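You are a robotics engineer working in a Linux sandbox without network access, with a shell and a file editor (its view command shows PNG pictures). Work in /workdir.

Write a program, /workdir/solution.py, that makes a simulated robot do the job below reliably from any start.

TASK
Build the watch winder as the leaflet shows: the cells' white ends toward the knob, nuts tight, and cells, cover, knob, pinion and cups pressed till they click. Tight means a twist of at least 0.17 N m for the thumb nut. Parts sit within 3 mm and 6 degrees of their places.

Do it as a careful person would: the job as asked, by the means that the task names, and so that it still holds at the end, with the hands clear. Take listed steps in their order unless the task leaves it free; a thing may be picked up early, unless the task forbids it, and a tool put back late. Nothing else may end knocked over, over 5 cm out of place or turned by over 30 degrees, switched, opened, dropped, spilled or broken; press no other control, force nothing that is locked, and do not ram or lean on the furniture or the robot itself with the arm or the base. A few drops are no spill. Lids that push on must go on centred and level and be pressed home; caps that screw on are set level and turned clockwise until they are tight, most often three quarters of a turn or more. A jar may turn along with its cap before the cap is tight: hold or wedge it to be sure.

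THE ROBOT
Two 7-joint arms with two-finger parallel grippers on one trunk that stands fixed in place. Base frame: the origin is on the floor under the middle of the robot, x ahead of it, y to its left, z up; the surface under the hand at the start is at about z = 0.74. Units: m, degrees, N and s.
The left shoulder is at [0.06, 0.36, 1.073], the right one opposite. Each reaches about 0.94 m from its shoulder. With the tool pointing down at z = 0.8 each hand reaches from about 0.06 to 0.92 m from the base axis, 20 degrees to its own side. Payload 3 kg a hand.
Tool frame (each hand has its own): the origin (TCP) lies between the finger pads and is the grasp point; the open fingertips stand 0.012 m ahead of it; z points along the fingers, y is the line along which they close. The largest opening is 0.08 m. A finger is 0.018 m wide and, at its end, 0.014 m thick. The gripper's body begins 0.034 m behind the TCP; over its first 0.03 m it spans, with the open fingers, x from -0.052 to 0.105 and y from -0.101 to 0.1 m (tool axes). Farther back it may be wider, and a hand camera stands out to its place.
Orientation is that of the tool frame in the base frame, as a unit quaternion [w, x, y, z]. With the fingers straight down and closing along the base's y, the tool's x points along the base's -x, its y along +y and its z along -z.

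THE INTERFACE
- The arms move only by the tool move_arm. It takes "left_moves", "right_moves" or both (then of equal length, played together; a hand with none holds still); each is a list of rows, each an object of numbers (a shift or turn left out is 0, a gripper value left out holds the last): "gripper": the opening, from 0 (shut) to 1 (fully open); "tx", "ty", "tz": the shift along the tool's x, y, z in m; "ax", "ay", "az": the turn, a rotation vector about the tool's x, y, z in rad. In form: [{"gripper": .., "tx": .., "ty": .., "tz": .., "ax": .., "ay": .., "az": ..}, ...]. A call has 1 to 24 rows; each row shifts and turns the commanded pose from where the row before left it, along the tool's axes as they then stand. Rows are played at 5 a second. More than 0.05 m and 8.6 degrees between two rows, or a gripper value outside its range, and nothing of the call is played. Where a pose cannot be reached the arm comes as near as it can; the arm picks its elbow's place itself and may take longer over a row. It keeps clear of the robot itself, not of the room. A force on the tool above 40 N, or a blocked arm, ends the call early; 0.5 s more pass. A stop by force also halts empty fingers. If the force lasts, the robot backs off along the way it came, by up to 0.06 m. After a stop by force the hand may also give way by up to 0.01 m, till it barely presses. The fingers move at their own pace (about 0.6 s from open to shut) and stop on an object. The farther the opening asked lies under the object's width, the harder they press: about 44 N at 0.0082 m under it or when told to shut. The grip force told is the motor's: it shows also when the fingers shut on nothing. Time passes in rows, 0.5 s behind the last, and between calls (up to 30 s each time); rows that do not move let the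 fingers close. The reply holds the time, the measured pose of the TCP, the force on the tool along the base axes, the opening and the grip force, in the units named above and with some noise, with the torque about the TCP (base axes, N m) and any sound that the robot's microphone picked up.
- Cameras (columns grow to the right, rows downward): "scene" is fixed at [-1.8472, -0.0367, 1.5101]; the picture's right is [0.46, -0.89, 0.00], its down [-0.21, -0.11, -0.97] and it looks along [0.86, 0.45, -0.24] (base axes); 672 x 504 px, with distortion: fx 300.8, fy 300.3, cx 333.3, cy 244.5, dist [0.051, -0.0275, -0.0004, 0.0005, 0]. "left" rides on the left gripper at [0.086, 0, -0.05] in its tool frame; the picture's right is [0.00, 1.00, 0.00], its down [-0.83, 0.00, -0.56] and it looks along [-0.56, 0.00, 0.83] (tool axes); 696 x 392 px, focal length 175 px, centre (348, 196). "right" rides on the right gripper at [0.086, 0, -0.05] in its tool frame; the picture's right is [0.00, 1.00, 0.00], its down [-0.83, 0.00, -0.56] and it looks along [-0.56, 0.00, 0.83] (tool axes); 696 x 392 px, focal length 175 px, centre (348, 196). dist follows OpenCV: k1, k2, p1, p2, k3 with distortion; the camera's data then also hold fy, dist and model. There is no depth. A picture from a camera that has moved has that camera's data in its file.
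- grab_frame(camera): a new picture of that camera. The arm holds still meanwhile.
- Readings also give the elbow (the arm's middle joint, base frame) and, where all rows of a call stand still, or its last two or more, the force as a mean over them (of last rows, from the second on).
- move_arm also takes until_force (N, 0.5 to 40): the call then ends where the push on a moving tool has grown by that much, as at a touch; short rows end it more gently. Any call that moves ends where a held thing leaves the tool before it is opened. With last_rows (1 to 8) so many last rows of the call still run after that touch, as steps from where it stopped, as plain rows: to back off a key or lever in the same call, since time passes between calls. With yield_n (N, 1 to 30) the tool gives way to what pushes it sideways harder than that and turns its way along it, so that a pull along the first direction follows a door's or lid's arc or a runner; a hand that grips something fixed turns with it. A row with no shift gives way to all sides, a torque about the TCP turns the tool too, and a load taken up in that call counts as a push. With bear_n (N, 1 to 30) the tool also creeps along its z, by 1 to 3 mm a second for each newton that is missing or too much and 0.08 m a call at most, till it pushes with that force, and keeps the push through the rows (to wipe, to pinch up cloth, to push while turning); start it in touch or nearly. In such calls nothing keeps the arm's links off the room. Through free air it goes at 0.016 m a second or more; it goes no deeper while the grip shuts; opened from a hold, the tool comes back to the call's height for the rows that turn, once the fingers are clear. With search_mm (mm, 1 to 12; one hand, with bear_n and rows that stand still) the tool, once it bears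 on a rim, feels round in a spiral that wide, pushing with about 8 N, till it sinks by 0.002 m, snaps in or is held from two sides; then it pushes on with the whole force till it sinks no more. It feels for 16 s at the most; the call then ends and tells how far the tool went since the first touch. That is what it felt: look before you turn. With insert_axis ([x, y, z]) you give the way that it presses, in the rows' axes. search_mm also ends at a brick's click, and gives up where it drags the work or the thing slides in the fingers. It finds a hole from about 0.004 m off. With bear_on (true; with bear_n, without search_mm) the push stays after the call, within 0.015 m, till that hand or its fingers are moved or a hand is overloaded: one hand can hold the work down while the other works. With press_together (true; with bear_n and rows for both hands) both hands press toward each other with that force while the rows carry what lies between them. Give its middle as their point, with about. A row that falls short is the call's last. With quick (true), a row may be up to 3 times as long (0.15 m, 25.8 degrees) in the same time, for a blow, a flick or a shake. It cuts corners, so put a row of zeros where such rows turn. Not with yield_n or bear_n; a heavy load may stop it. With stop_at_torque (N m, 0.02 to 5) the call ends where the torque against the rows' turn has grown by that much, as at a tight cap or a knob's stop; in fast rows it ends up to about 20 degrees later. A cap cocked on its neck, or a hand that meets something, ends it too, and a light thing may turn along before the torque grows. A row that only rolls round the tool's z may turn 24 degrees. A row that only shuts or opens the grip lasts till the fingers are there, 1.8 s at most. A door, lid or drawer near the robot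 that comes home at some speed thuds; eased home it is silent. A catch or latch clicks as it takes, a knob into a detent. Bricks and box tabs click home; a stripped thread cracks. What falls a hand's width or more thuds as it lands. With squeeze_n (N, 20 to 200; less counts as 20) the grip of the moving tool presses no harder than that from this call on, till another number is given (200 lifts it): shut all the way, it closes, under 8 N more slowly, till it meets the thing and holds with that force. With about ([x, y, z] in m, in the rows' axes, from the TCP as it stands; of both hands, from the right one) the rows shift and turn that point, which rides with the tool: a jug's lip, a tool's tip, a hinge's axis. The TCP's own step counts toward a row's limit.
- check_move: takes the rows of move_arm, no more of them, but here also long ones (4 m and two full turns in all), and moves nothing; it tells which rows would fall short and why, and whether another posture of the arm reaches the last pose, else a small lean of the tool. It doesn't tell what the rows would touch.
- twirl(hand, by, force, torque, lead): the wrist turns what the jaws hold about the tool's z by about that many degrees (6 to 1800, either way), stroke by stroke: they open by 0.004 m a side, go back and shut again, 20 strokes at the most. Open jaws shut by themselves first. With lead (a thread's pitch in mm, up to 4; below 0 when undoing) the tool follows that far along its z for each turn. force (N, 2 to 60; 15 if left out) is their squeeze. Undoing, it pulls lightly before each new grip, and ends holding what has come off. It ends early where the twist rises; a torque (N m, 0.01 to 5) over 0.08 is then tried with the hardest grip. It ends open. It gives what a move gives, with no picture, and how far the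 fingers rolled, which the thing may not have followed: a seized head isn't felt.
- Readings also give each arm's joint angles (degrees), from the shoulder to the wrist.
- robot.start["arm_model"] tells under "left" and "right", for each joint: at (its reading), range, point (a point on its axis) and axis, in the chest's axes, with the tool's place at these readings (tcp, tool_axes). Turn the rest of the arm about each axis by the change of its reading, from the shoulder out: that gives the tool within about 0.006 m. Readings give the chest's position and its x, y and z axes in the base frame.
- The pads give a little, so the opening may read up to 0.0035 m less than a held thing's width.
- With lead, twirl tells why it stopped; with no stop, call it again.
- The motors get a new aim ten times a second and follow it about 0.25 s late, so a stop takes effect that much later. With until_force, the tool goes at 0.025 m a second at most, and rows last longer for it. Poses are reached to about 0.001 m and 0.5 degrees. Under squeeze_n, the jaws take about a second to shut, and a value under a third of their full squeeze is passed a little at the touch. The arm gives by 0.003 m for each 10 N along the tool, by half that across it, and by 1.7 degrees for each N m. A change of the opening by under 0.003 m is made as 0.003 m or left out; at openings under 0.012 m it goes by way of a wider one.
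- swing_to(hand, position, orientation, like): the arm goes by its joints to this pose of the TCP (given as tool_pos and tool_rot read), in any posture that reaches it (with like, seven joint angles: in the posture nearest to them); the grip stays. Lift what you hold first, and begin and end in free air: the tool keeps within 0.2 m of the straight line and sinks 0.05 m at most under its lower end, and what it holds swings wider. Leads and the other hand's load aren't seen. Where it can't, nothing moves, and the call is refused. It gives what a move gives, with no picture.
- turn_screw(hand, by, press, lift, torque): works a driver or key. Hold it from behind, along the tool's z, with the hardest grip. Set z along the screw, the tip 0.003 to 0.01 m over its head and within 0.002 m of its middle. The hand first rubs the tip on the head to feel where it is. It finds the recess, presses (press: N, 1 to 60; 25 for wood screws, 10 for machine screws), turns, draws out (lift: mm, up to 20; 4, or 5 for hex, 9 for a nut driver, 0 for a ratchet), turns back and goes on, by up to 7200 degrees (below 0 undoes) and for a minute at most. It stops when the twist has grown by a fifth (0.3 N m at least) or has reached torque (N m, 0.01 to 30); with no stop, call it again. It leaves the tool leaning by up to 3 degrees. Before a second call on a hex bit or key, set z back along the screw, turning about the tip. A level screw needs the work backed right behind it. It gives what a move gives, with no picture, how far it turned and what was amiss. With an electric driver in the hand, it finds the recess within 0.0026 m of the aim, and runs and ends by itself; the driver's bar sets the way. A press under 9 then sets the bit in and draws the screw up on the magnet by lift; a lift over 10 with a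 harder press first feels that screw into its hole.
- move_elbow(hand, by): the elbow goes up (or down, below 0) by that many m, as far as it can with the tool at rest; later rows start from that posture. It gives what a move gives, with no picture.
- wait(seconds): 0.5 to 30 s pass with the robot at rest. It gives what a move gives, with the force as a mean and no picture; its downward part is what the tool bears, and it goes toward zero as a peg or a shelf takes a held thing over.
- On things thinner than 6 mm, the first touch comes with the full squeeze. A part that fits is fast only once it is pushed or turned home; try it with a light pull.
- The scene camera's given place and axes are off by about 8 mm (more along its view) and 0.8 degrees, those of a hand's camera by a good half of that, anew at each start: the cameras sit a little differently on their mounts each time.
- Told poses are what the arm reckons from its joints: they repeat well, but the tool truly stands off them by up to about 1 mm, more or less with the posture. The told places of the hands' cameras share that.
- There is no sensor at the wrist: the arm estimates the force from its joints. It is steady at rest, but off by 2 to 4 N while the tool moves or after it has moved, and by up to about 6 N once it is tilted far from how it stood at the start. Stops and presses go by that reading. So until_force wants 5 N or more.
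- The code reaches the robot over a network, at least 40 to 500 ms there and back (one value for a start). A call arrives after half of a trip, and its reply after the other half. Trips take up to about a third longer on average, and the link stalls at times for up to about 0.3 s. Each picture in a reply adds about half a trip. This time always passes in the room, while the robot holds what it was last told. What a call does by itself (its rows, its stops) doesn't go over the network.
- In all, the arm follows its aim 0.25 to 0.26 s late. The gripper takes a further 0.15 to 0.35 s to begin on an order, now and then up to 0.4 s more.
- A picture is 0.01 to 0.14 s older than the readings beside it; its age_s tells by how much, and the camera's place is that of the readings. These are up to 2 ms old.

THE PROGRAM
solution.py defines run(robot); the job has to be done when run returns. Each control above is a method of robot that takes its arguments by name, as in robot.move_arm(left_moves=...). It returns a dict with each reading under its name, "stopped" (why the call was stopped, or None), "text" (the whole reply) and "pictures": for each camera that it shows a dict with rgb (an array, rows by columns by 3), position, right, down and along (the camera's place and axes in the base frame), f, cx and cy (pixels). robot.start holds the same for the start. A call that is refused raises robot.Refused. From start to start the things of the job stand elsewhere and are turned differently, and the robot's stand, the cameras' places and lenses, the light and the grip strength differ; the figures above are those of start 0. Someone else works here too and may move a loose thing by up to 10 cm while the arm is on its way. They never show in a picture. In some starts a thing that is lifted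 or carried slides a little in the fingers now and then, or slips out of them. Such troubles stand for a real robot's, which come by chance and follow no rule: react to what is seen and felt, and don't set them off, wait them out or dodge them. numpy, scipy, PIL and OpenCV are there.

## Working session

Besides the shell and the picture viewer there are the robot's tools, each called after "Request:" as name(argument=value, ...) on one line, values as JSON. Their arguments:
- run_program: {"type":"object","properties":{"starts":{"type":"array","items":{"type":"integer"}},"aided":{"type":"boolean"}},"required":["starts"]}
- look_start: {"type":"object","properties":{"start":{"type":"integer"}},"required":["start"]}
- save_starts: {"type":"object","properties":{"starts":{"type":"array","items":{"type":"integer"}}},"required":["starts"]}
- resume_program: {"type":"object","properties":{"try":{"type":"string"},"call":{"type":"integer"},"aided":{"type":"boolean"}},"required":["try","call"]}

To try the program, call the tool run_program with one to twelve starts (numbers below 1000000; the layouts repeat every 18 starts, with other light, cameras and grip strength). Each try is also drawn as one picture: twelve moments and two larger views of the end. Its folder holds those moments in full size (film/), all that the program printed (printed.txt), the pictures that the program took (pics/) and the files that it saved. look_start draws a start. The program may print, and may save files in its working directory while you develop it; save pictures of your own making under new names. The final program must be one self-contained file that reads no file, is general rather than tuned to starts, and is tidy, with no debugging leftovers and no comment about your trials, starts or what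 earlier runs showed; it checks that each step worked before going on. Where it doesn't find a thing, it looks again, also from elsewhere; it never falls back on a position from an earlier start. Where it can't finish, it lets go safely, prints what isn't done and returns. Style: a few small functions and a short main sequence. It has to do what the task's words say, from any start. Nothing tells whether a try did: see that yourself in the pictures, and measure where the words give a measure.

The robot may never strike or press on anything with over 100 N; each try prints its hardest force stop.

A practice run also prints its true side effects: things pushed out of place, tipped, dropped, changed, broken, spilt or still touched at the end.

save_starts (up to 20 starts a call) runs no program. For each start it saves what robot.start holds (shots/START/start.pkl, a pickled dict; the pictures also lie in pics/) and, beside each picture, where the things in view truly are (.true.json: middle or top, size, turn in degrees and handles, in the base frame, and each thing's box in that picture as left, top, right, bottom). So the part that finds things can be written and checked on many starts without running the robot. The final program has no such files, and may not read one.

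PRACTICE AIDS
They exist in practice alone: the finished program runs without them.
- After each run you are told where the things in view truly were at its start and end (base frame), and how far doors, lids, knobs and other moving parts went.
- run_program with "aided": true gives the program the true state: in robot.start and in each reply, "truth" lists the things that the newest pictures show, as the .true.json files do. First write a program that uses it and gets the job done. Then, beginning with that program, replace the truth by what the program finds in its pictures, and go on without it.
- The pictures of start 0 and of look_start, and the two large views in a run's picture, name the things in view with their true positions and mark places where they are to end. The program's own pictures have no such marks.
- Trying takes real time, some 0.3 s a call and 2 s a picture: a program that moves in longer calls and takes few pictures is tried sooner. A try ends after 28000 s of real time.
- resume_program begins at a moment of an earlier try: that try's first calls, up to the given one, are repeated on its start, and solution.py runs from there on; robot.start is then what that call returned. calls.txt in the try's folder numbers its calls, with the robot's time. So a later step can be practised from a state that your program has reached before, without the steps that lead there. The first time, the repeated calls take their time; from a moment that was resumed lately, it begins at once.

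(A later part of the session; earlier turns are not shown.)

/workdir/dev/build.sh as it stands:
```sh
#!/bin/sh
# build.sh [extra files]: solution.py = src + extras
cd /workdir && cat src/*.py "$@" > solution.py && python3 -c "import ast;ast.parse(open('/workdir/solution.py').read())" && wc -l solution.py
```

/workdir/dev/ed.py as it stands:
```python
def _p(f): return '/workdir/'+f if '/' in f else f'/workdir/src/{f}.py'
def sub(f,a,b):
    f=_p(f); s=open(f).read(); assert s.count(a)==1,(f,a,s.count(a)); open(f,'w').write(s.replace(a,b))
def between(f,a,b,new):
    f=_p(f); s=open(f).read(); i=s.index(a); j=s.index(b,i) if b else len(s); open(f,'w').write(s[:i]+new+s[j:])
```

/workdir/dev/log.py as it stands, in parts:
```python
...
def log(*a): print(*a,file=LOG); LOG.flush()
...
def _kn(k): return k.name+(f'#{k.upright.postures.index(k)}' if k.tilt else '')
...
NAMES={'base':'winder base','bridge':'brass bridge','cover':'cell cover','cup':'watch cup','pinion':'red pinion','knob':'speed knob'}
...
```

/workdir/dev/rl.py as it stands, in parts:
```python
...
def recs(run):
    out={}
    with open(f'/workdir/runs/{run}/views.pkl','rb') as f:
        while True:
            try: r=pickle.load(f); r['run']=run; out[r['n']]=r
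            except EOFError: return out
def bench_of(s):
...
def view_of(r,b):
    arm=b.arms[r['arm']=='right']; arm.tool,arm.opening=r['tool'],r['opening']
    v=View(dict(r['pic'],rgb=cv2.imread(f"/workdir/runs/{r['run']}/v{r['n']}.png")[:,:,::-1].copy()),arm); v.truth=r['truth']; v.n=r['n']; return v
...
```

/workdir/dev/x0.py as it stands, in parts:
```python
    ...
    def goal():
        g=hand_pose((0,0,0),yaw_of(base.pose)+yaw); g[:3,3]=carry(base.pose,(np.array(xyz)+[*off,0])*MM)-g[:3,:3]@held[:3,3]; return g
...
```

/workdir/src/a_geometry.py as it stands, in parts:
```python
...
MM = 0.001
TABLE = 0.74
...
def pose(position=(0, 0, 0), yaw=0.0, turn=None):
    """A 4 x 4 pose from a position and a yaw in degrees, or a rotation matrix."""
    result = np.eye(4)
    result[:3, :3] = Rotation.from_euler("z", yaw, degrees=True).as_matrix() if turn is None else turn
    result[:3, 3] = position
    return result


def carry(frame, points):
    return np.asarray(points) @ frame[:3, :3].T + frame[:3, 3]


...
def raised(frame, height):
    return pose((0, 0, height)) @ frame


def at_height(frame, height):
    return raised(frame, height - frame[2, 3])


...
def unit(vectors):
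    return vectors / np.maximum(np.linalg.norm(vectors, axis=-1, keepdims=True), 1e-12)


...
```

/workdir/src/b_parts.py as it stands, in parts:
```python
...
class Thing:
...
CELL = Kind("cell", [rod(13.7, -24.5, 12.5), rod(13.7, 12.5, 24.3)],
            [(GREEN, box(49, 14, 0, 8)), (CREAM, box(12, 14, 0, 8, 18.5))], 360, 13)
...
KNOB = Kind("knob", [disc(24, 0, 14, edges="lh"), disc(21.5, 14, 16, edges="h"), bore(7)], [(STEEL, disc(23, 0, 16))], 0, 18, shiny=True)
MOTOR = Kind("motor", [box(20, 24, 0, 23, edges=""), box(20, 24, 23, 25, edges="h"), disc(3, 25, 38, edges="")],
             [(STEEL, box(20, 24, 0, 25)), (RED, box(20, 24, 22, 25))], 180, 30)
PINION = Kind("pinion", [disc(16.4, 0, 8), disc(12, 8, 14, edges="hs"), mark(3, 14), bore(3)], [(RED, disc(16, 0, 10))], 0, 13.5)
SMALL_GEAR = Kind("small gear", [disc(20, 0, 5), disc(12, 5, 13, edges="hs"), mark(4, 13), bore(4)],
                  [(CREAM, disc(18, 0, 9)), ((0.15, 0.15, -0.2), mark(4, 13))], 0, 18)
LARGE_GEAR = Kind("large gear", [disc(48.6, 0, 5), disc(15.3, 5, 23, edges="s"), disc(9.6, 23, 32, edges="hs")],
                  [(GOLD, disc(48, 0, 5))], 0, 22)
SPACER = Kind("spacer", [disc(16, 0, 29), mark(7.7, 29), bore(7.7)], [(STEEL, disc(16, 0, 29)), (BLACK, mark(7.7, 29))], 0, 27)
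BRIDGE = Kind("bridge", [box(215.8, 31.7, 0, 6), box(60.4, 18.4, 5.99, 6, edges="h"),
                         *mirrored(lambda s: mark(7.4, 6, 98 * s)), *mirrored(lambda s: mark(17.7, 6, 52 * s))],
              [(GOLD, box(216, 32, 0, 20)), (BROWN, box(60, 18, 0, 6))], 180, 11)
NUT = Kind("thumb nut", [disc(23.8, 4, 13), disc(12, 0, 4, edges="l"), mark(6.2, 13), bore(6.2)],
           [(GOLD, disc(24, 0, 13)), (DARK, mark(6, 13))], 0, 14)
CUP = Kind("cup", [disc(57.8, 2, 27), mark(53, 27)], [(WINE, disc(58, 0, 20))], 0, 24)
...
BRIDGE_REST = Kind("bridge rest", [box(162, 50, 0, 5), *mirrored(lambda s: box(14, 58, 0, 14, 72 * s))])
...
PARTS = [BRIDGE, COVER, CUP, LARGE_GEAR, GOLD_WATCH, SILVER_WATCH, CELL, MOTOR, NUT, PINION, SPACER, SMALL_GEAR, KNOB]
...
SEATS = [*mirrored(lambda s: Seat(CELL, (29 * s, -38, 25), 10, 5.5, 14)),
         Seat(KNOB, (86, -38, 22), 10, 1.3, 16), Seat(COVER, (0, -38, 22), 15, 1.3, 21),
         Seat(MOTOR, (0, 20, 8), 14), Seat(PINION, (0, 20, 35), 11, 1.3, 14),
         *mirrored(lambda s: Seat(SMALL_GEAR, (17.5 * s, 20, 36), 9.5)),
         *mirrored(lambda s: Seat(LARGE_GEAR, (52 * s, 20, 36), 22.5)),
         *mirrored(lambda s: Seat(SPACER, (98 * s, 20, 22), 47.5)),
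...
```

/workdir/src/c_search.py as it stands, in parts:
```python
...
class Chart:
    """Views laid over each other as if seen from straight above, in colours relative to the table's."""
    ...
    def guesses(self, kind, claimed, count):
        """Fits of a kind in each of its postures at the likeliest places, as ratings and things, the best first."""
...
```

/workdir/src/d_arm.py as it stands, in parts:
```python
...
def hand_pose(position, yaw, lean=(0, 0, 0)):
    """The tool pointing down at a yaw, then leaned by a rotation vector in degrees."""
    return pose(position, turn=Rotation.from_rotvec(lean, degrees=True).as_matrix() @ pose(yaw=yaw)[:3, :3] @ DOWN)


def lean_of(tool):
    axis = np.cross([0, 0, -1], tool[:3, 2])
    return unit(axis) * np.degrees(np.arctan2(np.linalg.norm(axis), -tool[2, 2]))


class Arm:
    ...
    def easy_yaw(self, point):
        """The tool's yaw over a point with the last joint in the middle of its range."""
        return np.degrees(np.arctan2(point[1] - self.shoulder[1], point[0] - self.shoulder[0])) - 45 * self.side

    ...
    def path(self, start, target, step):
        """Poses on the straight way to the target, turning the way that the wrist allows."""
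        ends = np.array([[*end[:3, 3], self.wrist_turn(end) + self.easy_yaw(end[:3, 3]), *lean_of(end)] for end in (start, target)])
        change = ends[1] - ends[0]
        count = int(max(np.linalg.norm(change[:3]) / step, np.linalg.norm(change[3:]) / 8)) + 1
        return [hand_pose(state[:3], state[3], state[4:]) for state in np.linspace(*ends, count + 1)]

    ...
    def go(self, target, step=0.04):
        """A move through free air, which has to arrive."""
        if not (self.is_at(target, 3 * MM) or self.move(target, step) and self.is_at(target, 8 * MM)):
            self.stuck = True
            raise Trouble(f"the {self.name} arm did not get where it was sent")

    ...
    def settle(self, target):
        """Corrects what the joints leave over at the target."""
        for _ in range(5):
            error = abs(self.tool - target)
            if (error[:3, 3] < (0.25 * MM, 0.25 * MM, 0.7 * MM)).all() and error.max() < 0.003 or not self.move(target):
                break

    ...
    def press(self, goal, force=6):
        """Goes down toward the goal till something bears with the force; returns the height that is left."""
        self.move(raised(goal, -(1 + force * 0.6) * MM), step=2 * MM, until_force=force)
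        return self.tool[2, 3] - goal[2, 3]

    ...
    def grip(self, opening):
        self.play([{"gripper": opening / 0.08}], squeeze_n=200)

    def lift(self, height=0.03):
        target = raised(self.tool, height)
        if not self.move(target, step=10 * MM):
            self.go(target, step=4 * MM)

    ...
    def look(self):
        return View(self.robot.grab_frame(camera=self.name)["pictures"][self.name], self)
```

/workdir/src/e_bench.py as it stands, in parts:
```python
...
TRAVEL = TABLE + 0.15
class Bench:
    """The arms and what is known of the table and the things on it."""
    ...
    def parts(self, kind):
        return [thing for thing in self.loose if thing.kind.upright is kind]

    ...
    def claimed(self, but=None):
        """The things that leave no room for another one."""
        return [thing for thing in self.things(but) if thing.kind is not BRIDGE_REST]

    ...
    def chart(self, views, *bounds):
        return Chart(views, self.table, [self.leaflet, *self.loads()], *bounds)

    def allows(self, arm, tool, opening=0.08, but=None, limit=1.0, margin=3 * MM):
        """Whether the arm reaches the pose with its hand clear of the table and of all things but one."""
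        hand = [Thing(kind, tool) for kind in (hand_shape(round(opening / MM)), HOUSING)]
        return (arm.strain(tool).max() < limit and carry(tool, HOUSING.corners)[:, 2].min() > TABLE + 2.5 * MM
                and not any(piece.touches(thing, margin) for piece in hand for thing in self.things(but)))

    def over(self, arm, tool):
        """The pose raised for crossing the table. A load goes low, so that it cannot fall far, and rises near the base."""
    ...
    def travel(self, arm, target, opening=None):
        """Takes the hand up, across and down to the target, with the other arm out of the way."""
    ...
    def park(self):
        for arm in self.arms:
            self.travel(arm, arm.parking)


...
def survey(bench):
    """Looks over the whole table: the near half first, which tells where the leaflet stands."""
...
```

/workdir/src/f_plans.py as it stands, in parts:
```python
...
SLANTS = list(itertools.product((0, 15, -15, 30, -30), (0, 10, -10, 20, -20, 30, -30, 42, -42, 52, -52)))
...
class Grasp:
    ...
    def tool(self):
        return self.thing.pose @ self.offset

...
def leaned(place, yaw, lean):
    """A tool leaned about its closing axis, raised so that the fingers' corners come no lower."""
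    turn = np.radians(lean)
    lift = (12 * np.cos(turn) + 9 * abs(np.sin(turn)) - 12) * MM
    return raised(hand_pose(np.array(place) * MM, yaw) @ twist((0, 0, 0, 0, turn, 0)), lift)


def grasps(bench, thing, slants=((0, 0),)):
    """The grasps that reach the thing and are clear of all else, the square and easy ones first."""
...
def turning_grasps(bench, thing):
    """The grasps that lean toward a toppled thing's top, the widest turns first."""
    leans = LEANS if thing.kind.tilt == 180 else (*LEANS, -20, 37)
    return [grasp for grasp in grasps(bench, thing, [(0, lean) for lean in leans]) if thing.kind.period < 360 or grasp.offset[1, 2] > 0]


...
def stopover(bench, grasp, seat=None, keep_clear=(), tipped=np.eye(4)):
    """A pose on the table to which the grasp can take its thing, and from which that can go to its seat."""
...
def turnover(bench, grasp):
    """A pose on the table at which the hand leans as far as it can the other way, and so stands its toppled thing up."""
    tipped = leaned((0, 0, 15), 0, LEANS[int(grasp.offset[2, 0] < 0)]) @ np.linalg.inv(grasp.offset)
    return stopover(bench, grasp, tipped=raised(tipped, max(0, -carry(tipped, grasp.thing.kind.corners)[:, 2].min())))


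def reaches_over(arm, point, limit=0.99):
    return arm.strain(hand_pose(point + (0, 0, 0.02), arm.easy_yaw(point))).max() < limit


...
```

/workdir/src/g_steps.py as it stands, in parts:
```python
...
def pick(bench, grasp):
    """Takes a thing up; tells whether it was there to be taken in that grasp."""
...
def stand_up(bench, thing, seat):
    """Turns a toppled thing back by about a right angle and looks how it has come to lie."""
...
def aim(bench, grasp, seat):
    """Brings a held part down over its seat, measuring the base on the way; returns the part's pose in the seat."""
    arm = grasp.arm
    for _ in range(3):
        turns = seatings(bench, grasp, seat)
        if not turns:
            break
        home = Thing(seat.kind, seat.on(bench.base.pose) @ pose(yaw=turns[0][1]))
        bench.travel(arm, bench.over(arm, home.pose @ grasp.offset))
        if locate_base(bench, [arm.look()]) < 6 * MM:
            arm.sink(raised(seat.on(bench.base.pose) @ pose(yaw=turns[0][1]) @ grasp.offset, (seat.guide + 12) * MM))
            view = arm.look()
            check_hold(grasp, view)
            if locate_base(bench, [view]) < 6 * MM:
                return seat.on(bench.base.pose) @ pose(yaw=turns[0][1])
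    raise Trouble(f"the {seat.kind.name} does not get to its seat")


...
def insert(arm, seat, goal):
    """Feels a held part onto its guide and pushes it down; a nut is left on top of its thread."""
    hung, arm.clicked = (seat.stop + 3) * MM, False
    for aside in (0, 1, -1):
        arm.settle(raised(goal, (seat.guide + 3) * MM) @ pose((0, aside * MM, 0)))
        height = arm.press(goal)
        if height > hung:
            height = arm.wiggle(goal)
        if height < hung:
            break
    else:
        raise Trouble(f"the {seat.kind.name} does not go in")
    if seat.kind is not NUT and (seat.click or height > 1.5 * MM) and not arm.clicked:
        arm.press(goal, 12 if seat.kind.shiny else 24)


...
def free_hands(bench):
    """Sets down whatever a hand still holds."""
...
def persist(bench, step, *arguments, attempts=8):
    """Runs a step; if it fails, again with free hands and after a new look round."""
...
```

```bash
cd /workdir && python3 - <<'E'
import sys; sys.path.insert(0,'dev')
from ed import *
sub('g_steps','''    for aside in (0, 1, -1):
        arm.settle(raised(goal, (seat.guide + 3) * MM) @ pose((0, aside * MM, 0)))
''','''    for _ in range(3):
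        arm.settle(raised(goal, (seat.guide + 3) * MM))
''')
sub('g_steps','arm.press(goal, 12 if seat.kind.shiny else 24)','arm.press(at_height(arm.tool, goal[2, 3]), 12 if seat.kind.shiny else 24)')
E
cat > dev/x6.py <<'E'

# ======== development: topple, inspect, stand up
def _truth_of(kind,p,view=None):
    c=[t for t in (view or DEV['view']).truth if t['name']==NAMES.get(kind.name,kind.name)]
    return min(c,key=lambda t:np.linalg.norm(np.array(t['centre'][:2])-p[:2])) if c else None
_guesses=Chart.guesses
def _guesses2(self,kind,claimed,count):
    r=_guesses(self,kind,claimed,count)
    if count>1:
        log('  candidates',[(_kn(t.kind),round(a,3),*(t.place[:2]*1000).round()) for a,t in r[:2]]); return r
    t=_truth_of(kind,r[0][1].place)
    if t is None or kind is CELL: return r
    tilt=t['tilt'] if kind is not SPACER else min(t['tilt'],180-t['tilt'])
    ok=[p for p in r if abs(p[1].kind.tilt-tilt)<12]
    log('  GUESS',kind.name,'truth',t['tilt'],'own',_kn(r[0][1].kind),'%.3f'%r[0][0],'RIGHT' if ok and ok[0][1] is r[0][1] else 'WRONG','%.3f'%ok[0][0] if ok else 'no such posture')
    return [(1,p[1]) for p in ok] or r
Chart.guesses=_guesses2
_inspect3=inspect
def inspect(bench,thing):
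    r=_inspect3(bench,thing); arm=DEV['view'].arm; tool=arm.tool@pose((-0.065,0,0))
    if r and bench.allows(arm,tool,margin=0.012): arm.go(tool); arm.look()
    return r
def drop(bench,part,a,b):
    for g in grasps(bench,part,[(0,a)]):
        if part.kind is BRIDGE and g.width>0.04 or part.kind is CELL and g.width>0.02: continue
        tipped=leaned((0,0,max(50,part.kind.grip+35)),0,b)@np.linalg.inv(g.offset)
        place=stopover(bench,g,keep_clear=[Thing(BRIDGE_REST,part.pose)] if part.kind is BRIDGE else [],tipped=tipped)
        if place is not None:
            if not pick(bench,g): return None
            arm=g.arm; goal=place@g.offset; bench.travel(arm,bench.over(arm,goal)); arm.go(goal); arm.grasp=None; arm.grip(min(0.08,g.width+0.02)); arm.lift()
            bench.travel(arm,hand_pose((*place[:2,3],TRAVEL+0.03),arm.easy_yaw(place[:3,3])) if reaches_over(arm,place[:3,3]+(0,0,0.1)) else at_height(arm.tool,TRAVEL)); arm.look()
            t=_truth_of(part.kind,place[:3,3]); log(' DROPPED',part.kind.name,a,b,(place[:2,3]*1000).round(),t); return t or True
    return False
def run(robot):
    bench=Bench(robot); persist(bench,lambda b:None)
    rng=np.random.default_rng(int(robot.start['left_tool_pos'][0]*1e4))
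    kinds=[KNOB,MOTOR,PINION,SMALL_GEAR,SPACER,NUT,SPACER,[LARGE_GEAR,CUP,NUT][rng.integers(3)],[BRIDGE,CELL,KNOB][rng.integers(3)]]; rng.shuffle(kinds)
    for i,kind in enumerate(kinds):
        if time.time()-T0>2500: break
        log(f"FIT {i} {kind.name} call {DEV['n']} clock {DEV['clock']:.0f} real {time.time()-T0:.0f}")
        try:
            ps=[p for p in bench.parts(kind) if not p.kind.tilt]; rng.shuffle(ps); t=False
            opts=[(0,0)] if kind is BRIDGE else [(0,20),(0,0)] if kind is CELL else [[(-35,80),(-35,70),(0,70)],[(0,70),(-20,60)]][int(kind in(SPACER,MOTOR,LARGE_GEAR) or rng.random()<0.3)]
            for part,(a,b) in itertools.product(ps,opts):
                t=drop(bench,part,a,b)
                if t is not False: break
            if not t: log(' no drop',t); continue
            others=bench.parts(kind)
            if i%3==0 or t is True: survey(bench)
            else: inspect(bench,Thing(kind,pose((*(np.array(t['centre'][:2])+rng.normal(0,0.004,2)),TABLE))))
            for _ in range(4):
                new=[p for p in bench.parts(kind) if p not in others]
                if not new or not new[0].kind.tilt: break
                log(' STAND',_kn(new[0].kind)); stand_up(bench,new[0],[s for s in SEATS if s.kind is kind][0])
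            if new and kind in(BRIDGE,CELL):
                g=[g for g in grasps(bench,new[0],SLANTS[:3]) if g.width<0.04][:1]
                if g and pick(bench,g[0]): log(' PICKED',kind.name); free_hands(bench)
        except Trouble as e:
            log(' TROUBLE',e)
            try: free_hands(bench); survey(bench)
            except Trouble as e: log(' TROUBLE2',e)
    free_hands(bench); bench.park()
E
dev/build.sh dev/log.py dev/x6.py; cat > /tmp/t.py <<'E'
import sys; sys.path.insert(0,'/workdir/dev')
from rl import *
import time
R=recs('028_start16'); b=bench_of(R[327]['state']); v=view_of(R[327],b)
k=b.parts(KNOB)[0]; b.loose.remove(k)
t0=time.time(); ch=b.chart([v],k.place[:2]-0.07,k.place[:2]+0.07); print([(round(a,3),t.kind.tilt) for a,t in ch.guesses(KNOB,b.claimed(),1)[:4]],time.time()-t0)
for u in PARTS:
    for p in u.postures[1:]:
        t=Thing(p,k.pose); b.loose.append(t); t0=time.time(); G=turning_grasps(b,t); pl=[turnover(b,g) for g in G[:2]]; b.loose.remove(t)
        print(p.name,p.tilt,'grip %.1f'%p.grip,len(G),[(round(np.linalg.norm(lean_of(g.tool))),round(g.width*1000), None if q is None else (round((q@g.offset)[2,3]*1000-740,1), round(carry(q,p.corners)[:,2].min()*1000-740,1))) for g,q in zip(G,pl)],'%.1fs'%(time.time()-t0))
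E
python3 /tmp/t.py
```

```text
1497 solution.py
[(np.float64(0.297), 90), (np.float64(0.293), 90), (np.float64(0.288), 180), (np.float64(0.269), 90)] 0.5114572048187256
cup 90 grip 28.9 2 [(35, 58, (np.float64(24.6), np.float64(0.0))), (20, 58, (np.float64(31.5), np.float64(0.0)))] 0.0s
cup 180 grip 15.0 4 [(35, 58, (np.float64(29.8), np.float64(0.0))), (35, 58, (np.float64(29.8), np.float64(0.0)))] 0.1s
large gear 123 grip 21.5 2 [(35, 49, (np.float64(17.5), np.float64(0.6))), (20, 49, (np.float64(21.5), np.float64(0.0)))] 0.1s
motor 90 grip 15.0 2 [(35, 20, (np.float64(21.9), np.float64(0.0))), (20, 20, (np.float64(25.3), np.float64(0.0)))] 0.0s
motor 90 grip 15.0 2 [(35, 24, (np.float64(21.9), np.float64(0.0))), (20, 24, (np.float64(25.3), np.float64(0.0)))] 0.0s
thumb nut 90 grip 15.0 2 [(35, 24, (np.float64(17.5), np.float64(5.9))), (20, 24, (np.float64(17.5), np.float64(3.5)))] 0.1s
thumb nut 180 grip 15.0 4 [(35, 24, (np.float64(17.5), np.float64(4.7))), (35, 24, (np.float64(17.5), np.float64(4.7)))] 0.1s
pinion 103 grip 15.0 2 [(35, 16, (np.float64(17.5), np.float64(9.0))), (20, 16, (np.float64(17.5), np.float64(5.4)))] 0.1s
pinion 180 grip 15.0 4 [(35, 16, (np.float64(17.5), np.float64(8.7))), (35, 16, (np.float64(17.5), np.float64(8.7)))] 0.1s
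spacer 90 grip 15.0 2 [(35, 16, (np.float64(27.9), np.float64(0.0))), (20, 16, (np.float64(31.0), np.float64(0.0)))] 0.0s
small gear 112 grip 15.0 2 [(35, 20, (np.float64(17.5), np.float64(10.1))), (20, 20, (np.float64(17.5), np.float64(6.5)))] 0.1s
small gear 180 grip 15.0 4 [(35, 20, (np.float64(17.5), np.float64(7.0))), (35, 20, (np.float64(17.5), np.float64(7.0)))] 0.1s
knob 90 grip 15.0 2 [(35, 24, (np.float64(17.5), np.float64(4.6))), (20, 24, (np.float64(17.5), np.float64(0.7)))] 0.1s
knob 180 grip 15.0 4 [(35, 24, (np.float64(17.5), np.float64(4.7))), (35, 24, (np.float64(17.5), np.float64(4.7)))] 0.1s
```

```bash
cd /workdir && cat >> dev/x6.py <<'E'
_tg=turning_grasps; _rng=np.random.default_rng(int(time.time()*1000)%100000)
def turning_grasps(bench,thing):
    G=_tg(bench,thing); h=DEV.get('h',0)
    for g in G: g.offset=pose(-h*MM*unit(g.offset[:3,2]*(1,1,0)))@g.offset
    return sorted(G,key=lambda g:(np.linalg.norm(lean_of(g.tool))<30 or 36<np.linalg.norm(lean_of(g.tool))<40, (g.offset[2,0]>0)!=DEV.get('up',False)))
_su=stand_up
def stand_up(bench,thing,seat):
    DEV['h'],DEV['up']=int(_rng.choice([0,3])),bool(_rng.random()<0.5); log('  variant',DEV['h'],DEV['up']); _su(bench,thing,seat)
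E
dev/build.sh dev/log.py dev/x6.py
```

```text
1505 solution.py
```

Request:
run_program(starts=[0,1,3,4,5,6,7,9,12,15,16,17], aided=true)

```text
start 0: the program ran to its end; ended at 1039 s after 691 calls; force stops 0; side effects: none; picture: runs/029_start0/film.png
truly, at the start (base frame, m): winder base middle [0.734, -0.092, 0.775], turned -3.0 degrees; motor middle [0.567, 0.404, 0.759], turned -148.0 degrees; small gear middle [0.799, 0.18, 0.747], turned 75.0 degrees; large gear middle [0.615, 0.145, 0.756], turned 5.0 degrees; spacer middle [0.665, 0.271, 0.754], turned 48.0 degrees; small gear middle [0.485, 0.216, 0.747], turned 93.0 degrees; large gear middle [0.861, 0.376, 0.756], turned -44.0 degrees; spacer middle [0.596, 0.209, 0.754], turned -27.0 degrees; brass bridge middle [0.523, -0.037, 0.757], turned -89.0 degrees; gold watch middle [0.724, -0.333, 0.758], turned -140.0 degrees; silver watch middle [0.789, -0.22, 0.758], turned -177.0 degrees; cell middle [0.785, 0.374, 0.747], turned -129.0 degrees; cell middle [0.735, 0.134, 0.747], turned -7.0 degrees; cell cover middle [0.494, 0.376, 0.75], turned 111.0 degrees; red pinion middle [0.725, 0.202, 0.747], turned -119.0 degrees; thumb nut middle [0.831, -0.283, 0.747], turned -54.0 degrees
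truly, at the end (base frame, m): winder base middle [0.734, -0.092, 0.775], turned -3.0 degrees; motor middle [0.583, 0.4, 0.759], turned -149.0 degrees; small gear middle [0.795, 0.185, 0.747], turned 75.0 degrees; large gear middle [0.664, 0.198, 0.756], turned -54.0 degrees; spacer middle [0.686, 0.296, 0.754], turned 143.0 degrees; small gear middle [0.485, 0.216, 0.747], turned 93.0 degrees; large gear middle [0.861, 0.376, 0.756], turned -44.0 degrees; spacer middle [0.6, 0.266, 0.754], turned -57.0 degrees; brass bridge middle [0.631, 0.035, 0.743], turned -29.0 degrees; gold watch middle [0.646, -0.345, 0.758], turned -143.0 degrees; silver watch middle [0.789, -0.22, 0.758], turned -177.0 degrees; cell middle [0.785, 0.374, 0.747], turned -129.0 degrees; cell middle [0.735, 0.134, 0.747], turned -7.0 degrees; cell cover middle [0.494, 0.376, 0.75], turned 111.0 degrees; red pinion middle [0.749, 0.231, 0.747], turned 135.0 degrees; watch cup middle [0.586, -0.224, 0.754], turned -180.0 degrees

start 1: the program crashed; ended at 658 s after 355 calls; force stops 1, the hardest at 119 N; side effects: winder cover is still touched; winder drum0 is still touched; winder nut1 is still touched; picture: runs/029_start1/film.png
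truly, at the start (base frame, m): winder base middle [0.656, -0.024, 0.775], turned -98.0 degrees; motor middle [0.596, 0.284, 0.759], turned -85.0 degrees; small gear middle [0.616, 0.157, 0.747], turned 136.0 degrees; large gear middle [0.81, 0.112, 0.756], turned 15.0 degrees; spacer middle [0.477, 0.098, 0.754], turned 154.0 degrees; small gear middle [0.576, 0.416, 0.747], turned 31.0 degrees; large gear middle [0.512, 0.41, 0.756], turned 129.0 degrees; spacer middle [0.755, 0.121, 0.754], turned -95.0 degrees; brass bridge middle [0.535, -0.03, 0.757], turned -90.0 degrees; gold watch middle [0.807, -0.05, 0.758], turned 118.0 degrees; silver watch middle [0.792, -0.252, 0.758], turned -68.0 degrees; cell middle [0.679, 0.382, 0.747], turned 10.0 degrees; cell middle [0.54, 0.327, 0.747], turned -11.0 degrees; cell cover middle [0.706, 0.22, 0.75], turned -73.0 degrees; red pinion middle [0.649, 0.278, 0.747], turned 163.0 degrees; thumb nut middle [0.831, -0.122, 0.747], turned -52.0 degrees
truly, at the end (base frame, m): winder base middle [0.656, -0.024, 0.775], turned -98.0 degrees; motor middle [0.687, 0.211, 0.759], turned -5.0 degrees; small gear middle [0.616, 0.157, 0.747], turned 136.0 degrees; large gear middle [0.801, 0.219, 0.766], turned -94.0 degrees; spacer middle [0.477, 0.098, 0.754], turned 154.0 degrees; small gear middle [0.578, 0.413, 0.747], turned 31.0 degrees; large gear middle [0.512, 0.41, 0.756], turned 129.0 degrees; spacer middle [0.755, 0.121, 0.754], turned -95.0 degrees; brass bridge middle [0.535, -0.03, 0.757], turned -90.0 degrees; gold watch middle [0.807, -0.05, 0.758], turned 118.0 degrees; silver watch middle [0.792, -0.252, 0.758], turned -68.0 degrees; cell middle [0.679, 0.382, 0.747], turned 10.0 degrees; cell middle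 [0.54, 0.327, 0.747], turned -11.0 degrees; cell cover middle [0.719, 0.23, 0.75], turned -64.0 degrees; red pinion middle [0.649, 0.278, 0.747], turned 163.0 degrees; thumb nut middle [0.831, -0.122, 0.747], turned -52.0 degrees
Traceback (most recent call last):
  File "solution.py", line 1497, in run
    free_hands(bench); bench.park()
    ~~~~~~~~~~^^^^^^^
  File "solution.py", line 1303, in free_hands
    set_down(bench, arm.grasp, place)
    ~~~~~~~~^^^^^^^^^^^^^^^^^^^^^^^^^
  File "solution.py", line 1377, in g
    try: r=f(*a,**k)
           ~^^^^^^^^
  File "solution.py", line 1104, in set_down
    raise Trouble(f"the {thing.kind.name} met something on its way down")
<run_path>.Trouble: the large gear met something on its way down

start 3: the program ran to its end; ended at 1202 s after 711 calls; force stops 1, the hardest at 40 N; side effects: none; picture: runs/029_start3/film.png
truly, at the start (base frame, m): winder base middle [0.578, -0.262, 0.775], turned -12.0 degrees; motor middle [0.318, -0.014, 0.759], turned 167.0 degrees; small gear middle [0.552, -0.088, 0.747], turned 140.0 degrees; large gear middle [0.516, 0.031, 0.756], turned -19.0 degrees; spacer middle [0.452, 0.047, 0.754], turned 54.0 degrees; small gear middle [0.465, 0.233, 0.747], turned 145.0 degrees; large gear middle [0.391, 0.174, 0.756], turned 19.0 degrees; spacer middle [0.582, 0.187, 0.754], turned -32.0 degrees; brass bridge middle [0.373, -0.18, 0.757], turned -86.0 degrees; gold watch middle [0.521, -0.576, 0.758], turned 38.0 degrees; silver watch middle [0.762, -0.459, 0.758], turned 16.0 degrees; cell middle [0.735, 0.112, 0.747], turned 111.0 degrees; cell middle [0.468, -0.143, 0.747], turned 171.0 degrees; cell cover middle [0.382, 0.331, 0.75], turned 138.0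 degrees; red pinion middle [0.59, 0.12, 0.747], turned -83.0 degrees; thumb nut middle [0.523, -0.37, 0.747], turned 168.0 degrees
truly, at the end (base frame, m): winder base middle [0.578, -0.262, 0.775], turned -12.0 degrees; motor middle [0.477, -0.053, 0.752], turned -122.0 degrees; small gear middle [0.61, 0.06, 0.747], turned -14.0 degrees; large gear middle [0.514, 0.031, 0.756], turned -18.0 degrees; spacer middle [0.426, 0.117, 0.748], turned 61.0 degrees; small gear middle [0.465, 0.233, 0.747], turned 145.0 degrees; large gear middle [0.391, 0.174, 0.756], turned 19.0 degrees; spacer middle [0.59, 0.194, 0.754], turned 33.0 degrees; brass bridge middle [0.555, -0.055, 0.743], turned -93.0 degrees; gold watch middle [0.521, -0.576, 0.758], turned 38.0 degrees; silver watch middle [0.762, -0.459, 0.758], turned 16.0 degrees; cell middle [0.735, 0.112, 0.747], turned 111.0 degrees; cell middle [0.468, -0.143, 0.747], turned 171.0 degrees; cell cover middle [0.382, 0.331, 0.75], turned 138.0 degrees; red pinion middle [0.577, 0.117, 0.747], turned -160.0 degrees; thumb nut middle [0.525, -0.444, 0.747], turned -87.0 degrees

start 4: the program ran to its end; ended at 1322 s after 857 calls; force stops 0; side effects: none; picture: runs/029_start4/film.png
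truly, at the start (base frame, m): winder base middle [0.724, -0.105, 0.775], turned -163.0 degrees; motor middle [0.7, 0.18, 0.759], turned 71.0 degrees; small gear middle [0.693, 0.017, 0.747], turned -67.0 degrees; large gear middle [0.591, 0.374, 0.756], turned -88.0 degrees; spacer middle [0.783, 0.133, 0.754], turned 71.0 degrees; small gear middle [0.724, 0.347, 0.747], turned -160.0 degrees; large gear middle [0.498, 0.249, 0.756], turned 73.0 degrees; spacer middle [0.837, 0.042, 0.754], turned -107.0 degrees; brass bridge middle [0.54, -0.099, 0.757], turned -97.0 degrees; gold watch middle [0.512, -0.421, 0.758], turned 178.0 degrees; silver watch middle [0.785, -0.345, 0.758], turned 159.0 degrees; cell middle [0.656, 0.229, 0.747], turned -157.0 degrees; cell middle [0.485, 0.144, 0.747], turned -116.0 degrees; cell cover middle [0.592, 0.228, 0.75], turned -85.0 degrees; red pinion middle [0.615, 0.124, 0.747], turned 62.0 degrees; thumb nut middle [0.872, -0.296, 0.747], turned -128.0 degrees
truly, at the end (base frame, m): winder base middle [0.724, -0.105, 0.775], turned -163.0 degrees; motor middle [0.749, 0.277, 0.759], turned -27.0 degrees; small gear middle [0.681, 0.043, 0.748], turned -123.0 degrees; large gear middle [0.584, 0.446, 0.756], turned -133.0 degrees; spacer middle [0.749, 0.156, 0.754], turned -102.0 degrees; small gear middle [0.673, 0.08, 0.748], turned -83.0 degrees; large gear middle [0.498, 0.249, 0.756], turned 73.0 degrees; spacer middle [0.762, 0.064, 0.748], turned 120.0 degrees; brass bridge middle [0.54, -0.099, 0.757], turned -97.0 degrees; gold watch middle [0.512, -0.421, 0.758], turned 178.0 degrees; silver watch middle [0.785, -0.345, 0.758], turned 159.0 degrees; cell middle [0.666, 0.249, 0.747], turned 120.0 degrees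; cell middle [0.485, 0.144, 0.747], turned -116.0 degrees; cell cover middle [0.592, 0.228, 0.75], turned -85.0 degrees; red pinion middle [0.615, 0.126, 0.747], turned 61.0 degrees; thumb nut middle [0.872, -0.296, 0.747], turned -128.0 degrees

start 5: the program ran to its end; ended at 1933 s after 1051 calls; force stops 0; side effects: winder spacer1 on the floor; picture: runs/029_start5/film.png
truly, at the start (base frame, m): winder base middle [0.647, -0.077, 0.775], turned -88.0 degrees; motor middle [0.638, 0.248, 0.759], turned 71.0 degrees; small gear middle [0.776, 0.329, 0.747], turned -106.0 degrees; large gear middle [0.852, 0.325, 0.756], turned 80.0 degrees; spacer middle [0.712, 0.189, 0.754], turned -54.0 degrees; small gear middle [0.694, 0.335, 0.747], turned -126.0 degrees; large gear middle [0.562, 0.42, 0.756], turned -94.0 degrees; spacer middle [0.482, 0.121, 0.754], turned 20.0 degrees; brass bridge middle [0.492, -0.032, 0.757], turned -90.0 degrees; gold watch middle [0.755, -0.515, 0.758], turned -32.0 degrees; silver watch middle [0.785, -0.408, 0.758], turned -35.0 degrees; cell middle [0.769, 0.075, 0.747], turned -45.0 degrees; cell middle [0.807, -0.149, 0.747], turned 47.0 degrees; cell cover middle [0.532, 0.295, 0.75], turned -112.0 degrees; red pinion middle [0.775, -0.068, 0.747], turned 105.0 degrees; thumb nut middle [0.635, -0.307, 0.747], turned -63.0 degrees
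truly, at the end (base frame, m): winder base middle [0.646, -0.079, 0.775], turned -87.0 degrees; motor middle [0.648, 0.235, 0.759], turned 150.0 degrees; small gear middle [0.814, 0.375, 0.747], turned -140.0 degrees; large gear middle [0.852, 0.325, 0.756], turned 80.0 degrees; spacer middle [0.658, 0.12, 0.748], turned -62.0 degrees; small gear middle [0.694, 0.335, 0.747], turned -126.0 degrees; brass bridge middle [0.492, -0.032, 0.757], turned -90.0 degrees; gold watch middle [0.755, -0.515, 0.758], turned -32.0 degrees; silver watch middle [0.785, -0.408, 0.758], turned -35.0 degrees; cell middle [0.782, 0.111, 0.747], turned -58.0 degrees; cell middle [0.807, -0.149, 0.747], turned 47.0 degrees; cell cover middle [0.532, 0.295, 0.75], turned -112.0 degrees; red pinion middle [0.712, 0.155, 0.747], turned 135.0 degrees; thumb nut middle [0.644, -0.319, 0.747], turned -15.0 degrees; watch cup middle [0.71, -0.384, 0.754], turned 173.0 degrees; thumb nut middle [0.547, -0.29, 0.747], turned -53.0 degrees

start 6: the program ran to its end; ended at 1626 s after 888 calls; force stops 1, the hardest at 40 N; side effects: none; picture: runs/029_start6/film.png
truly, at the start (base frame, m): winder base middle [0.677, -0.019, 0.775], turned -89.0 degrees; motor middle [0.49, -0.18, 0.759], turned 2.0 degrees; small gear middle [0.822, 0.022, 0.747], turned 164.0 degrees; large gear middle [0.783, -0.041, 0.756], turned -2.0 degrees; spacer middle [0.812, 0.277, 0.754], turned 6.0 degrees; small gear middle [0.498, 0.274, 0.747], turned -96.0 degrees; large gear middle [0.665, 0.284, 0.756], turned 58.0 degrees; spacer middle [0.585, 0.162, 0.754], turned -145.0 degrees; brass bridge middle [0.531, -0.016, 0.757], turned -87.0 degrees; gold watch middle [0.722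, -0.247, 0.758], turned 170.0 degrees; silver watch middle [0.83, -0.291, 0.758], turned 132.0 degrees; cell middle [0.651, 0.445, 0.747], turned 35.0 degrees; cell middle [0.529, 0.402, 0.747], turned 51.0 degrees; cell cover middle [0.772, 0.183, 0.75], turned -112.0 degrees; red pinion middle [0.797, 0.089, 0.747], turned -67.0 degrees; thumb nut middle [0.588, -0.385, 0.747], turned -112.0 degrees
truly, at the end (base frame, m): winder base middle [0.677, -0.019, 0.775], turned -89.0 degrees; motor middle [0.54, -0.297, 0.759], turned -150.0 degrees; small gear middle [0.822, 0.022, 0.747], turned 164.0 degrees; large gear middle [0.783, -0.041, 0.756], turned -2.0 degrees; spacer middle [0.81, 0.29, 0.754], turned 5.0 degrees; small gear middle [0.496, 0.33, 0.747], turned -132.0 degrees; large gear middle [0.63, 0.354, 0.756], turned 17.0 degrees; spacer middle [0.657, 0.158, 0.748], turned 122.0 degrees; brass bridge middle [0.75, 0.32, 0.743], turned -120.0 degrees; gold watch middle [0.722, -0.247, 0.758], turned 170.0 degrees; silver watch middle [0.83, -0.291, 0.758], turned 132.0 degrees; cell middle [0.651, 0.445, 0.747], turned 35.0 degrees; cell middle [0.529, 0.402, 0.747], turned 51.0 degrees; cell cover middle [0.772, 0.183, 0.75], turned -112.0 degrees; red pinion middle [0.661, 0.294, 0.747], turned -135.0 degrees; thumb nut middle [0.602, -0.436, 0.747], turned 157.0 degrees

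start 7: the program ran to its end; ended at 1207 s after 655 calls; force stops 2, the hardest at 40 N; side effects: winder pinion on the floor; picture: runs/029_start7/film.png
truly, at the start (base frame, m): winder base middle [0.784, 0.02, 0.775], turned -17.0 degrees; motor middle [0.726, 0.281, 0.759], turned -29.0 degrees; small gear middle [0.546, 0.116, 0.747], turned -156.0 degrees; large gear middle [0.552, 0.262, 0.756], turned 46.0 degrees; spacer middle [0.68, 0.276, 0.754], turned 95.0 degrees; small gear middle [0.624, 0.253, 0.747], turned 15.0 degrees; large gear middle [0.703, 0.155, 0.756], turned 44.0 degrees; spacer middle [0.728, 0.22, 0.754], turned -11.0 degrees; brass bridge middle [0.614, -0.073, 0.757], turned -89.0 degrees; gold watch middle [0.711, -0.188, 0.758], turned 140.0 degrees; silver watch middle [0.693, -0.324, 0.758], turned -39.0 degrees; cell middle [0.895, 0.394, 0.747], turned 177.0 degrees; cell middle [0.542, 0.049, 0.747], turned 171.0 degrees; cell cover middle [0.598, 0.397, 0.75], turned -81.0 degrees; red pinion middle [0.527, 0.201, 0.747], turned -79.0 degrees; thumb nut middle [0.565, -0.511, 0.747], turned -157.0 degrees
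truly, at the end (base frame, m): winder base middle [0.784, 0.02, 0.775], turned -17.0 degrees; motor middle [0.766, 0.271, 0.759], turned 2.0 degrees; small gear middle [0.546, 0.116, 0.747], turned -156.0 degrees; large gear middle [0.552, 0.262, 0.756], turned 46.0 degrees; spacer middle [0.68, 0.276, 0.754], turned 95.0 degrees; small gear middle [0.624, 0.253, 0.747], turned 15.0 degrees; large gear middle [0.703, 0.155, 0.756], turned 44.0 degrees; spacer middle [0.795, 0.186, 0.754], turned 135.0 degrees; brass bridge middle [0.63, -0.252, 0.743], turned -178.0 degrees; gold watch middle [0.711, -0.188, 0.758], turned 140.0 degrees; silver watch middle [0.693, -0.324, 0.758], turned -39.0 degrees; cell middle [0.895, 0.394, 0.747], turned 177.0 degrees; cell middle [0.542, 0.049, 0.747], turned 171.0 degrees; cell cover middle [0.598, 0.397, 0.75], turned -81.0 degrees; thumb nut middle [0.565, -0.511, 0.747], turned -157.0 degrees; watch cup middle [0.619, -0.413, 0.754], turned 26.0 degrees

start 9: the program ran to its end; ended at 1203 s after 752 calls; force stops 1, the hardest at 101 N; side effects: none; picture: runs/029_start9/film.png
truly, at the start (base frame, m): winder base middle [0.625, -0.181, 0.775], turned -102.0 degrees; motor middle [0.525, 0.181, 0.759], turned -46.0 degrees; small gear middle [0.341, 0.07, 0.747], turned -110.0 degrees; large gear middle [0.593, 0.149, 0.756], turned -114.0 degrees; spacer middle [0.564, 0.024, 0.754], turned -140.0 degrees; small gear middle [0.598, -0.028, 0.747], turned -153.0 degrees; large gear middle [0.665, 0.058, 0.756], turned -41.0 degrees; spacer middle [0.583, 0.277, 0.754], turned -2.0 degrees; brass bridge middle [0.362, -0.108, 0.757], turned -91.0 degrees; gold watch middle [0.457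, -0.49, 0.758], turned 11.0 degrees; silver watch middle [0.556, -0.461, 0.758], turned -127.0 degrees; cell middle [0.729, 0.209, 0.747], turned -44.0 degrees; cell middle [0.449, 0.093, 0.747], turned 98.0 degrees; cell cover middle [0.391, 0.256, 0.75], turned -132.0 degrees; red pinion middle [0.501, -0.079, 0.747], turned -16.0 degrees; watch cup middle [0.469, -0.375, 0.754], turned -171.0 degrees
truly, at the end (base frame, m): winder base middle [0.625, -0.181, 0.775], turned -102.0 degrees; motor middle [0.497, 0.168, 0.759], turned -85.0 degrees; small gear middle [0.341, 0.07, 0.747], turned -110.0 degrees; large gear middle [0.593, 0.149, 0.756], turned -114.0 degrees; spacer middle [0.575, 0.028, 0.754], turned -97.0 degrees; small gear middle [0.493, -0.009, 0.747], turned -109.0 degrees; large gear middle [0.665, 0.058, 0.756], turned -41.0 degrees; spacer middle [0.581, 0.237, 0.754], turned 115.0 degrees; brass bridge middle [0.362, -0.108, 0.757], turned -91.0 degrees; gold watch middle [0.457, -0.49, 0.758], turned 11.0 degrees; silver watch middle [0.556, -0.461, 0.758], turned -127.0 degrees; cell middle [0.729, 0.209, 0.747], turned -44.0 degrees; cell middle [0.478, 0.08, 0.747], turned 90.0 degrees; red pinion middle [0.441, -0.106, 0.747], turned -38.0 degrees; thumb nut middle [0.356, -0.553, 0.747], turned 45.0 degrees; watch cup middle [0.469, -0.375, 0.754], turned -171.0 degrees

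start 12: the program ran to its end; ended at 1204 s after 775 calls; force stops 0; side effects: winder pinion on the floor; picture: runs/029_start12/film.png
truly, at the start (base frame, m): winder base middle [0.664, -0.072, 0.775], turned 95.0 degrees; motor middle [0.827, -0.029, 0.759], turned 68.0 degrees; small gear middle [0.552, 0.035, 0.747], turned -84.0 degrees; large gear middle [0.852, 0.223, 0.756], turned -151.0 degrees; spacer middle [0.6, 0.351, 0.754], turned 81.0 degrees; small gear middle [0.72, 0.26, 0.747], turned -26.0 degrees; large gear middle [0.796, 0.406, 0.756], turned -58.0 degrees; spacer middle [0.641, 0.44, 0.754], turned -98.0 degrees; brass bridge middle [0.495, -0.095, 0.757], turned -89.0 degrees; gold watch middle [0.488, -0.256, 0.758], turned -92.0 degrees; silver watch middle [0.692, -0.318, 0.758], turned -136.0 degrees; cell middle [0.642, 0.156, 0.747], turned 91.0 degrees; cell middle [0.705, 0.207, 0.747], turned 175.0 degrees; cell cover middle [0.579, 0.287, 0.75], turned -25.0 degrees; red pinion middle [0.49, 0.093, 0.747], turned 21.0 degrees; thumb nut middle [0.792, -0.416, 0.747], turned 140.0 degrees
truly, at the end (base frame, m): winder base middle [0.664, -0.073, 0.775], turned 95.0 degrees; motor middle [0.827, -0.029, 0.759], turned 68.0 degrees; small gear middle [0.705, 0.11, 0.747], turned 156.0 degrees; large gear middle [0.852, 0.223, 0.756], turned -151.0 degrees; small gear middle [0.72, 0.26, 0.747], turned -26.0 degrees; large gear middle [0.826, 0.466, 0.756], turned -133.0 degrees; spacer middle [0.653, 0.376, 0.754], turned -141.0 degrees; brass bridge middle [0.495, -0.095, 0.757], turned -89.0 degrees; gold watch middle [0.488, -0.256, 0.758], turned -92.0 degrees; silver watch middle [0.692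, -0.318, 0.758], turned -136.0 degrees; cell middle [0.642, 0.156, 0.747], turned 91.0 degrees; cell middle [0.705, 0.207, 0.747], turned 175.0 degrees; cell cover middle [0.577, 0.282, 0.75], turned -23.0 degrees; thumb nut middle [0.812, -0.476, 0.746], turned -154.0 degrees; watch cup middle [0.595, -0.287, 0.754], turned -2.0 degrees; thumb nut middle [0.588, -0.407, 0.747], turned 118.0 degrees

start 15: the program ran to its end; ended at 1562 s after 998 calls; force stops 0; side effects: none; picture: runs/029_start15/film.png
truly, at the start (base frame, m): winder base middle [0.617, 0.059, 0.775], turned -5.0 degrees; motor middle [0.611, 0.173, 0.759], turned 124.0 degrees; small gear middle [0.487, 0.289, 0.747], turned 20.0 degrees; large gear middle [0.737, 0.334, 0.756], turned 151.0 degrees; spacer middle [0.727, 0.167, 0.754], turned -23.0 degrees; small gear middle [0.661, 0.244, 0.747], turned 99.0 degrees; large gear middle [0.661, 0.472, 0.756], turned 25.0 degrees; spacer middle [0.407, 0.288, 0.754], turned -171.0 degrees; brass bridge middle [0.397, 0.001, 0.757], turned -86.0 degrees; gold watch middle [0.629, -0.102, 0.758], turned -119.0 degrees; silver watch middle [0.692, -0.402, 0.758], turned 46.0 degrees; cell middle [0.686, 0.186, 0.747], turned 75.0 degrees; cell middle [0.552, 0.217, 0.747], turned -28.0 degrees; cell cover middle [0.512, 0.404, 0.75], turned 38.0 degrees; red pinion middle [0.49, 0.188, 0.747], turned 64.0 degrees; thumb nut middle [0.452, -0.26, 0.747], turned 93.0 degrees
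truly, at the end (base frame, m):

start 16: the program ran to its end; ended at 1491 s after 932 calls; force stops 0; side effects: none; picture: runs/029_start16/film.png
truly, at the start (base frame, m): winder base middle [0.51, -0.115, 0.775], turned 92.0 degrees; motor middle [0.608, 0.137, 0.759], turned -22.0 degrees; large gear middle [0.631, 0.353, 0.756], turned -141.0 degrees; spacer middle [0.493, 0.48, 0.754], turned 82.0 degrees; large gear middle [0.625, 0.239, 0.756], turned 171.0 degrees; brass bridge middle [0.374, -0.053, 0.757], turned -74.0 degrees; gold watch middle [0.586, -0.299, 0.758], turned 24.0 degrees; silver watch middle [0.636, -0.096, 0.758], turned -66.0 degrees; cell middle [0.474, 0.386, 0.747], turned -32.0 degrees; cell middle [0.462, 0.166, 0.747], turned 34.0 degrees; cell cover middle [0.506, 0.286, 0.75], turned -97.0 degrees; watch cup middle [0.44, -0.439, 0.754], turned 83.0 degrees; thumb nut middle [0.53, -0.418, 0.747], turned 136.0 degrees; speed knob middle [0.686, -0.361, 0.748], turned -25.0 degrees; leaflet middle [0.805, -0.032, 0.873], turned -93.0 degrees; bridge rest middle [0.374, -0.053, 0.747], turned -74.0 degrees
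truly, at the end (base frame, m): winder base middle [0.51, -0.115, 0.775], turned 92.0 degrees; motor middle [0.665, 0.031, 0.75], turned 77.0 degrees; large gear middle [0.631, 0.353, 0.756], turned -141.0 degrees; small gear middle [0.504, 0.128, 0.747], turned -105.0 degrees; large gear middle [0.625, 0.239, 0.756], turned 171.0 degrees; brass bridge middle [0.374, -0.053, 0.757], turned -74.0 degrees; gold watch middle [0.586, -0.299, 0.758], turned 24.0 degrees; silver watch middle [0.636, -0.096, 0.758], turned -66.0 degrees; cell middle [0.437, 0.095, 0.747], turned 90.0 degrees; cell cover middle [0.506, 0.286, 0.75], turned -97.0 degrees; thumb nut middle [0.372, -0.218, 0.747], turned -74.0 degrees; watch cup middle [0.443, -0.439, 0.754], turned 83.0 degrees; thumb nut middle [0.53, -0.418, 0.747], turned 136.0 degrees; watch cup middle [0.388, -0.417, 0.754], turned 9.0 degrees; speed knob middle [0.707, -0.368, 0.748], turned -49.0 degrees

start 17: the program ran to its end; ended at 1011 s after 661 calls; force stops 0; side effects: none; picture: runs/029_start17/film.png
truly, at the start (base frame, m): winder base middle [0.787, -0.193, 0.775], turned -80.0 degrees; motor middle [0.924, 0.169, 0.759], turned -122.0 degrees; small gear middle [0.622, -0.095, 0.747], turned -120.0 degrees; large gear middle [0.835, 0.107, 0.756], turned 41.0 degrees; spacer middle [0.669, 0.201, 0.754], turned -39.0 degrees; small gear middle [0.701, 0.107, 0.747], turned 66.0 degrees; large gear middle [0.577, 0.261, 0.756], turned -73.0 degrees; spacer middle [0.619, 0.184, 0.754], turned 25.0 degrees; brass bridge middle [0.53, -0.113, 0.757], turned -90.0 degrees; gold watch middle [0.553, -0.524, 0.758], turned -42.0 degrees; silver watch middle [0.785, -0.545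, 0.758], turned -177.0 degrees; cell middle [0.528, 0.206, 0.747], turned 7.0 degrees; cell middle [0.708, -0.003, 0.747], turned -11.0 degrees; cell cover middle [0.744, 0.303, 0.75], turned 46.0 degrees; red pinion middle [0.493, 0.281, 0.747], turned -10.0 degrees; thumb nut middle [0.583, -0.31, 0.747], turned 170.0 degrees
truly, at the end (base frame, m): winder base middle [0.787, -0.193, 0.775], turned -80.0 degrees; motor middle [0.924, 0.169, 0.759], turned -122.0 degrees; small gear middle [0.601, 0.005, 0.747], turned 134.0 degrees; large gear middle [0.835, 0.107, 0.756], turned 41.0 degrees; spacer middle [0.669, 0.201, 0.754], turned -39.0 degrees; small gear middle [0.701, 0.107, 0.747], turned 66.0 degrees; large gear middle [0.577, 0.261, 0.756], turned -73.0 degrees; spacer middle [0.753, 0.349, 0.748], turned 151.0 degrees; brass bridge middle [0.661, -0.265, 0.755], turned 149.0 degrees; gold watch middle [0.553, -0.524, 0.758], turned -42.0 degrees; silver watch middle [0.785, -0.545, 0.758], turned -177.0 degrees; cell middle [0.528, 0.206, 0.747], turned 7.0 degrees; cell middle [0.708, -0.003, 0.747], turned -11.0 degrees; cell cover middle [0.744, 0.303, 0.75], turned 46.0 degrees; red pinion middle [0.49, 0.296, 0.747], turned -165.0 degrees; thumb nut middle [0.583, -0.31, 0.747], turned 170.0 degrees
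```

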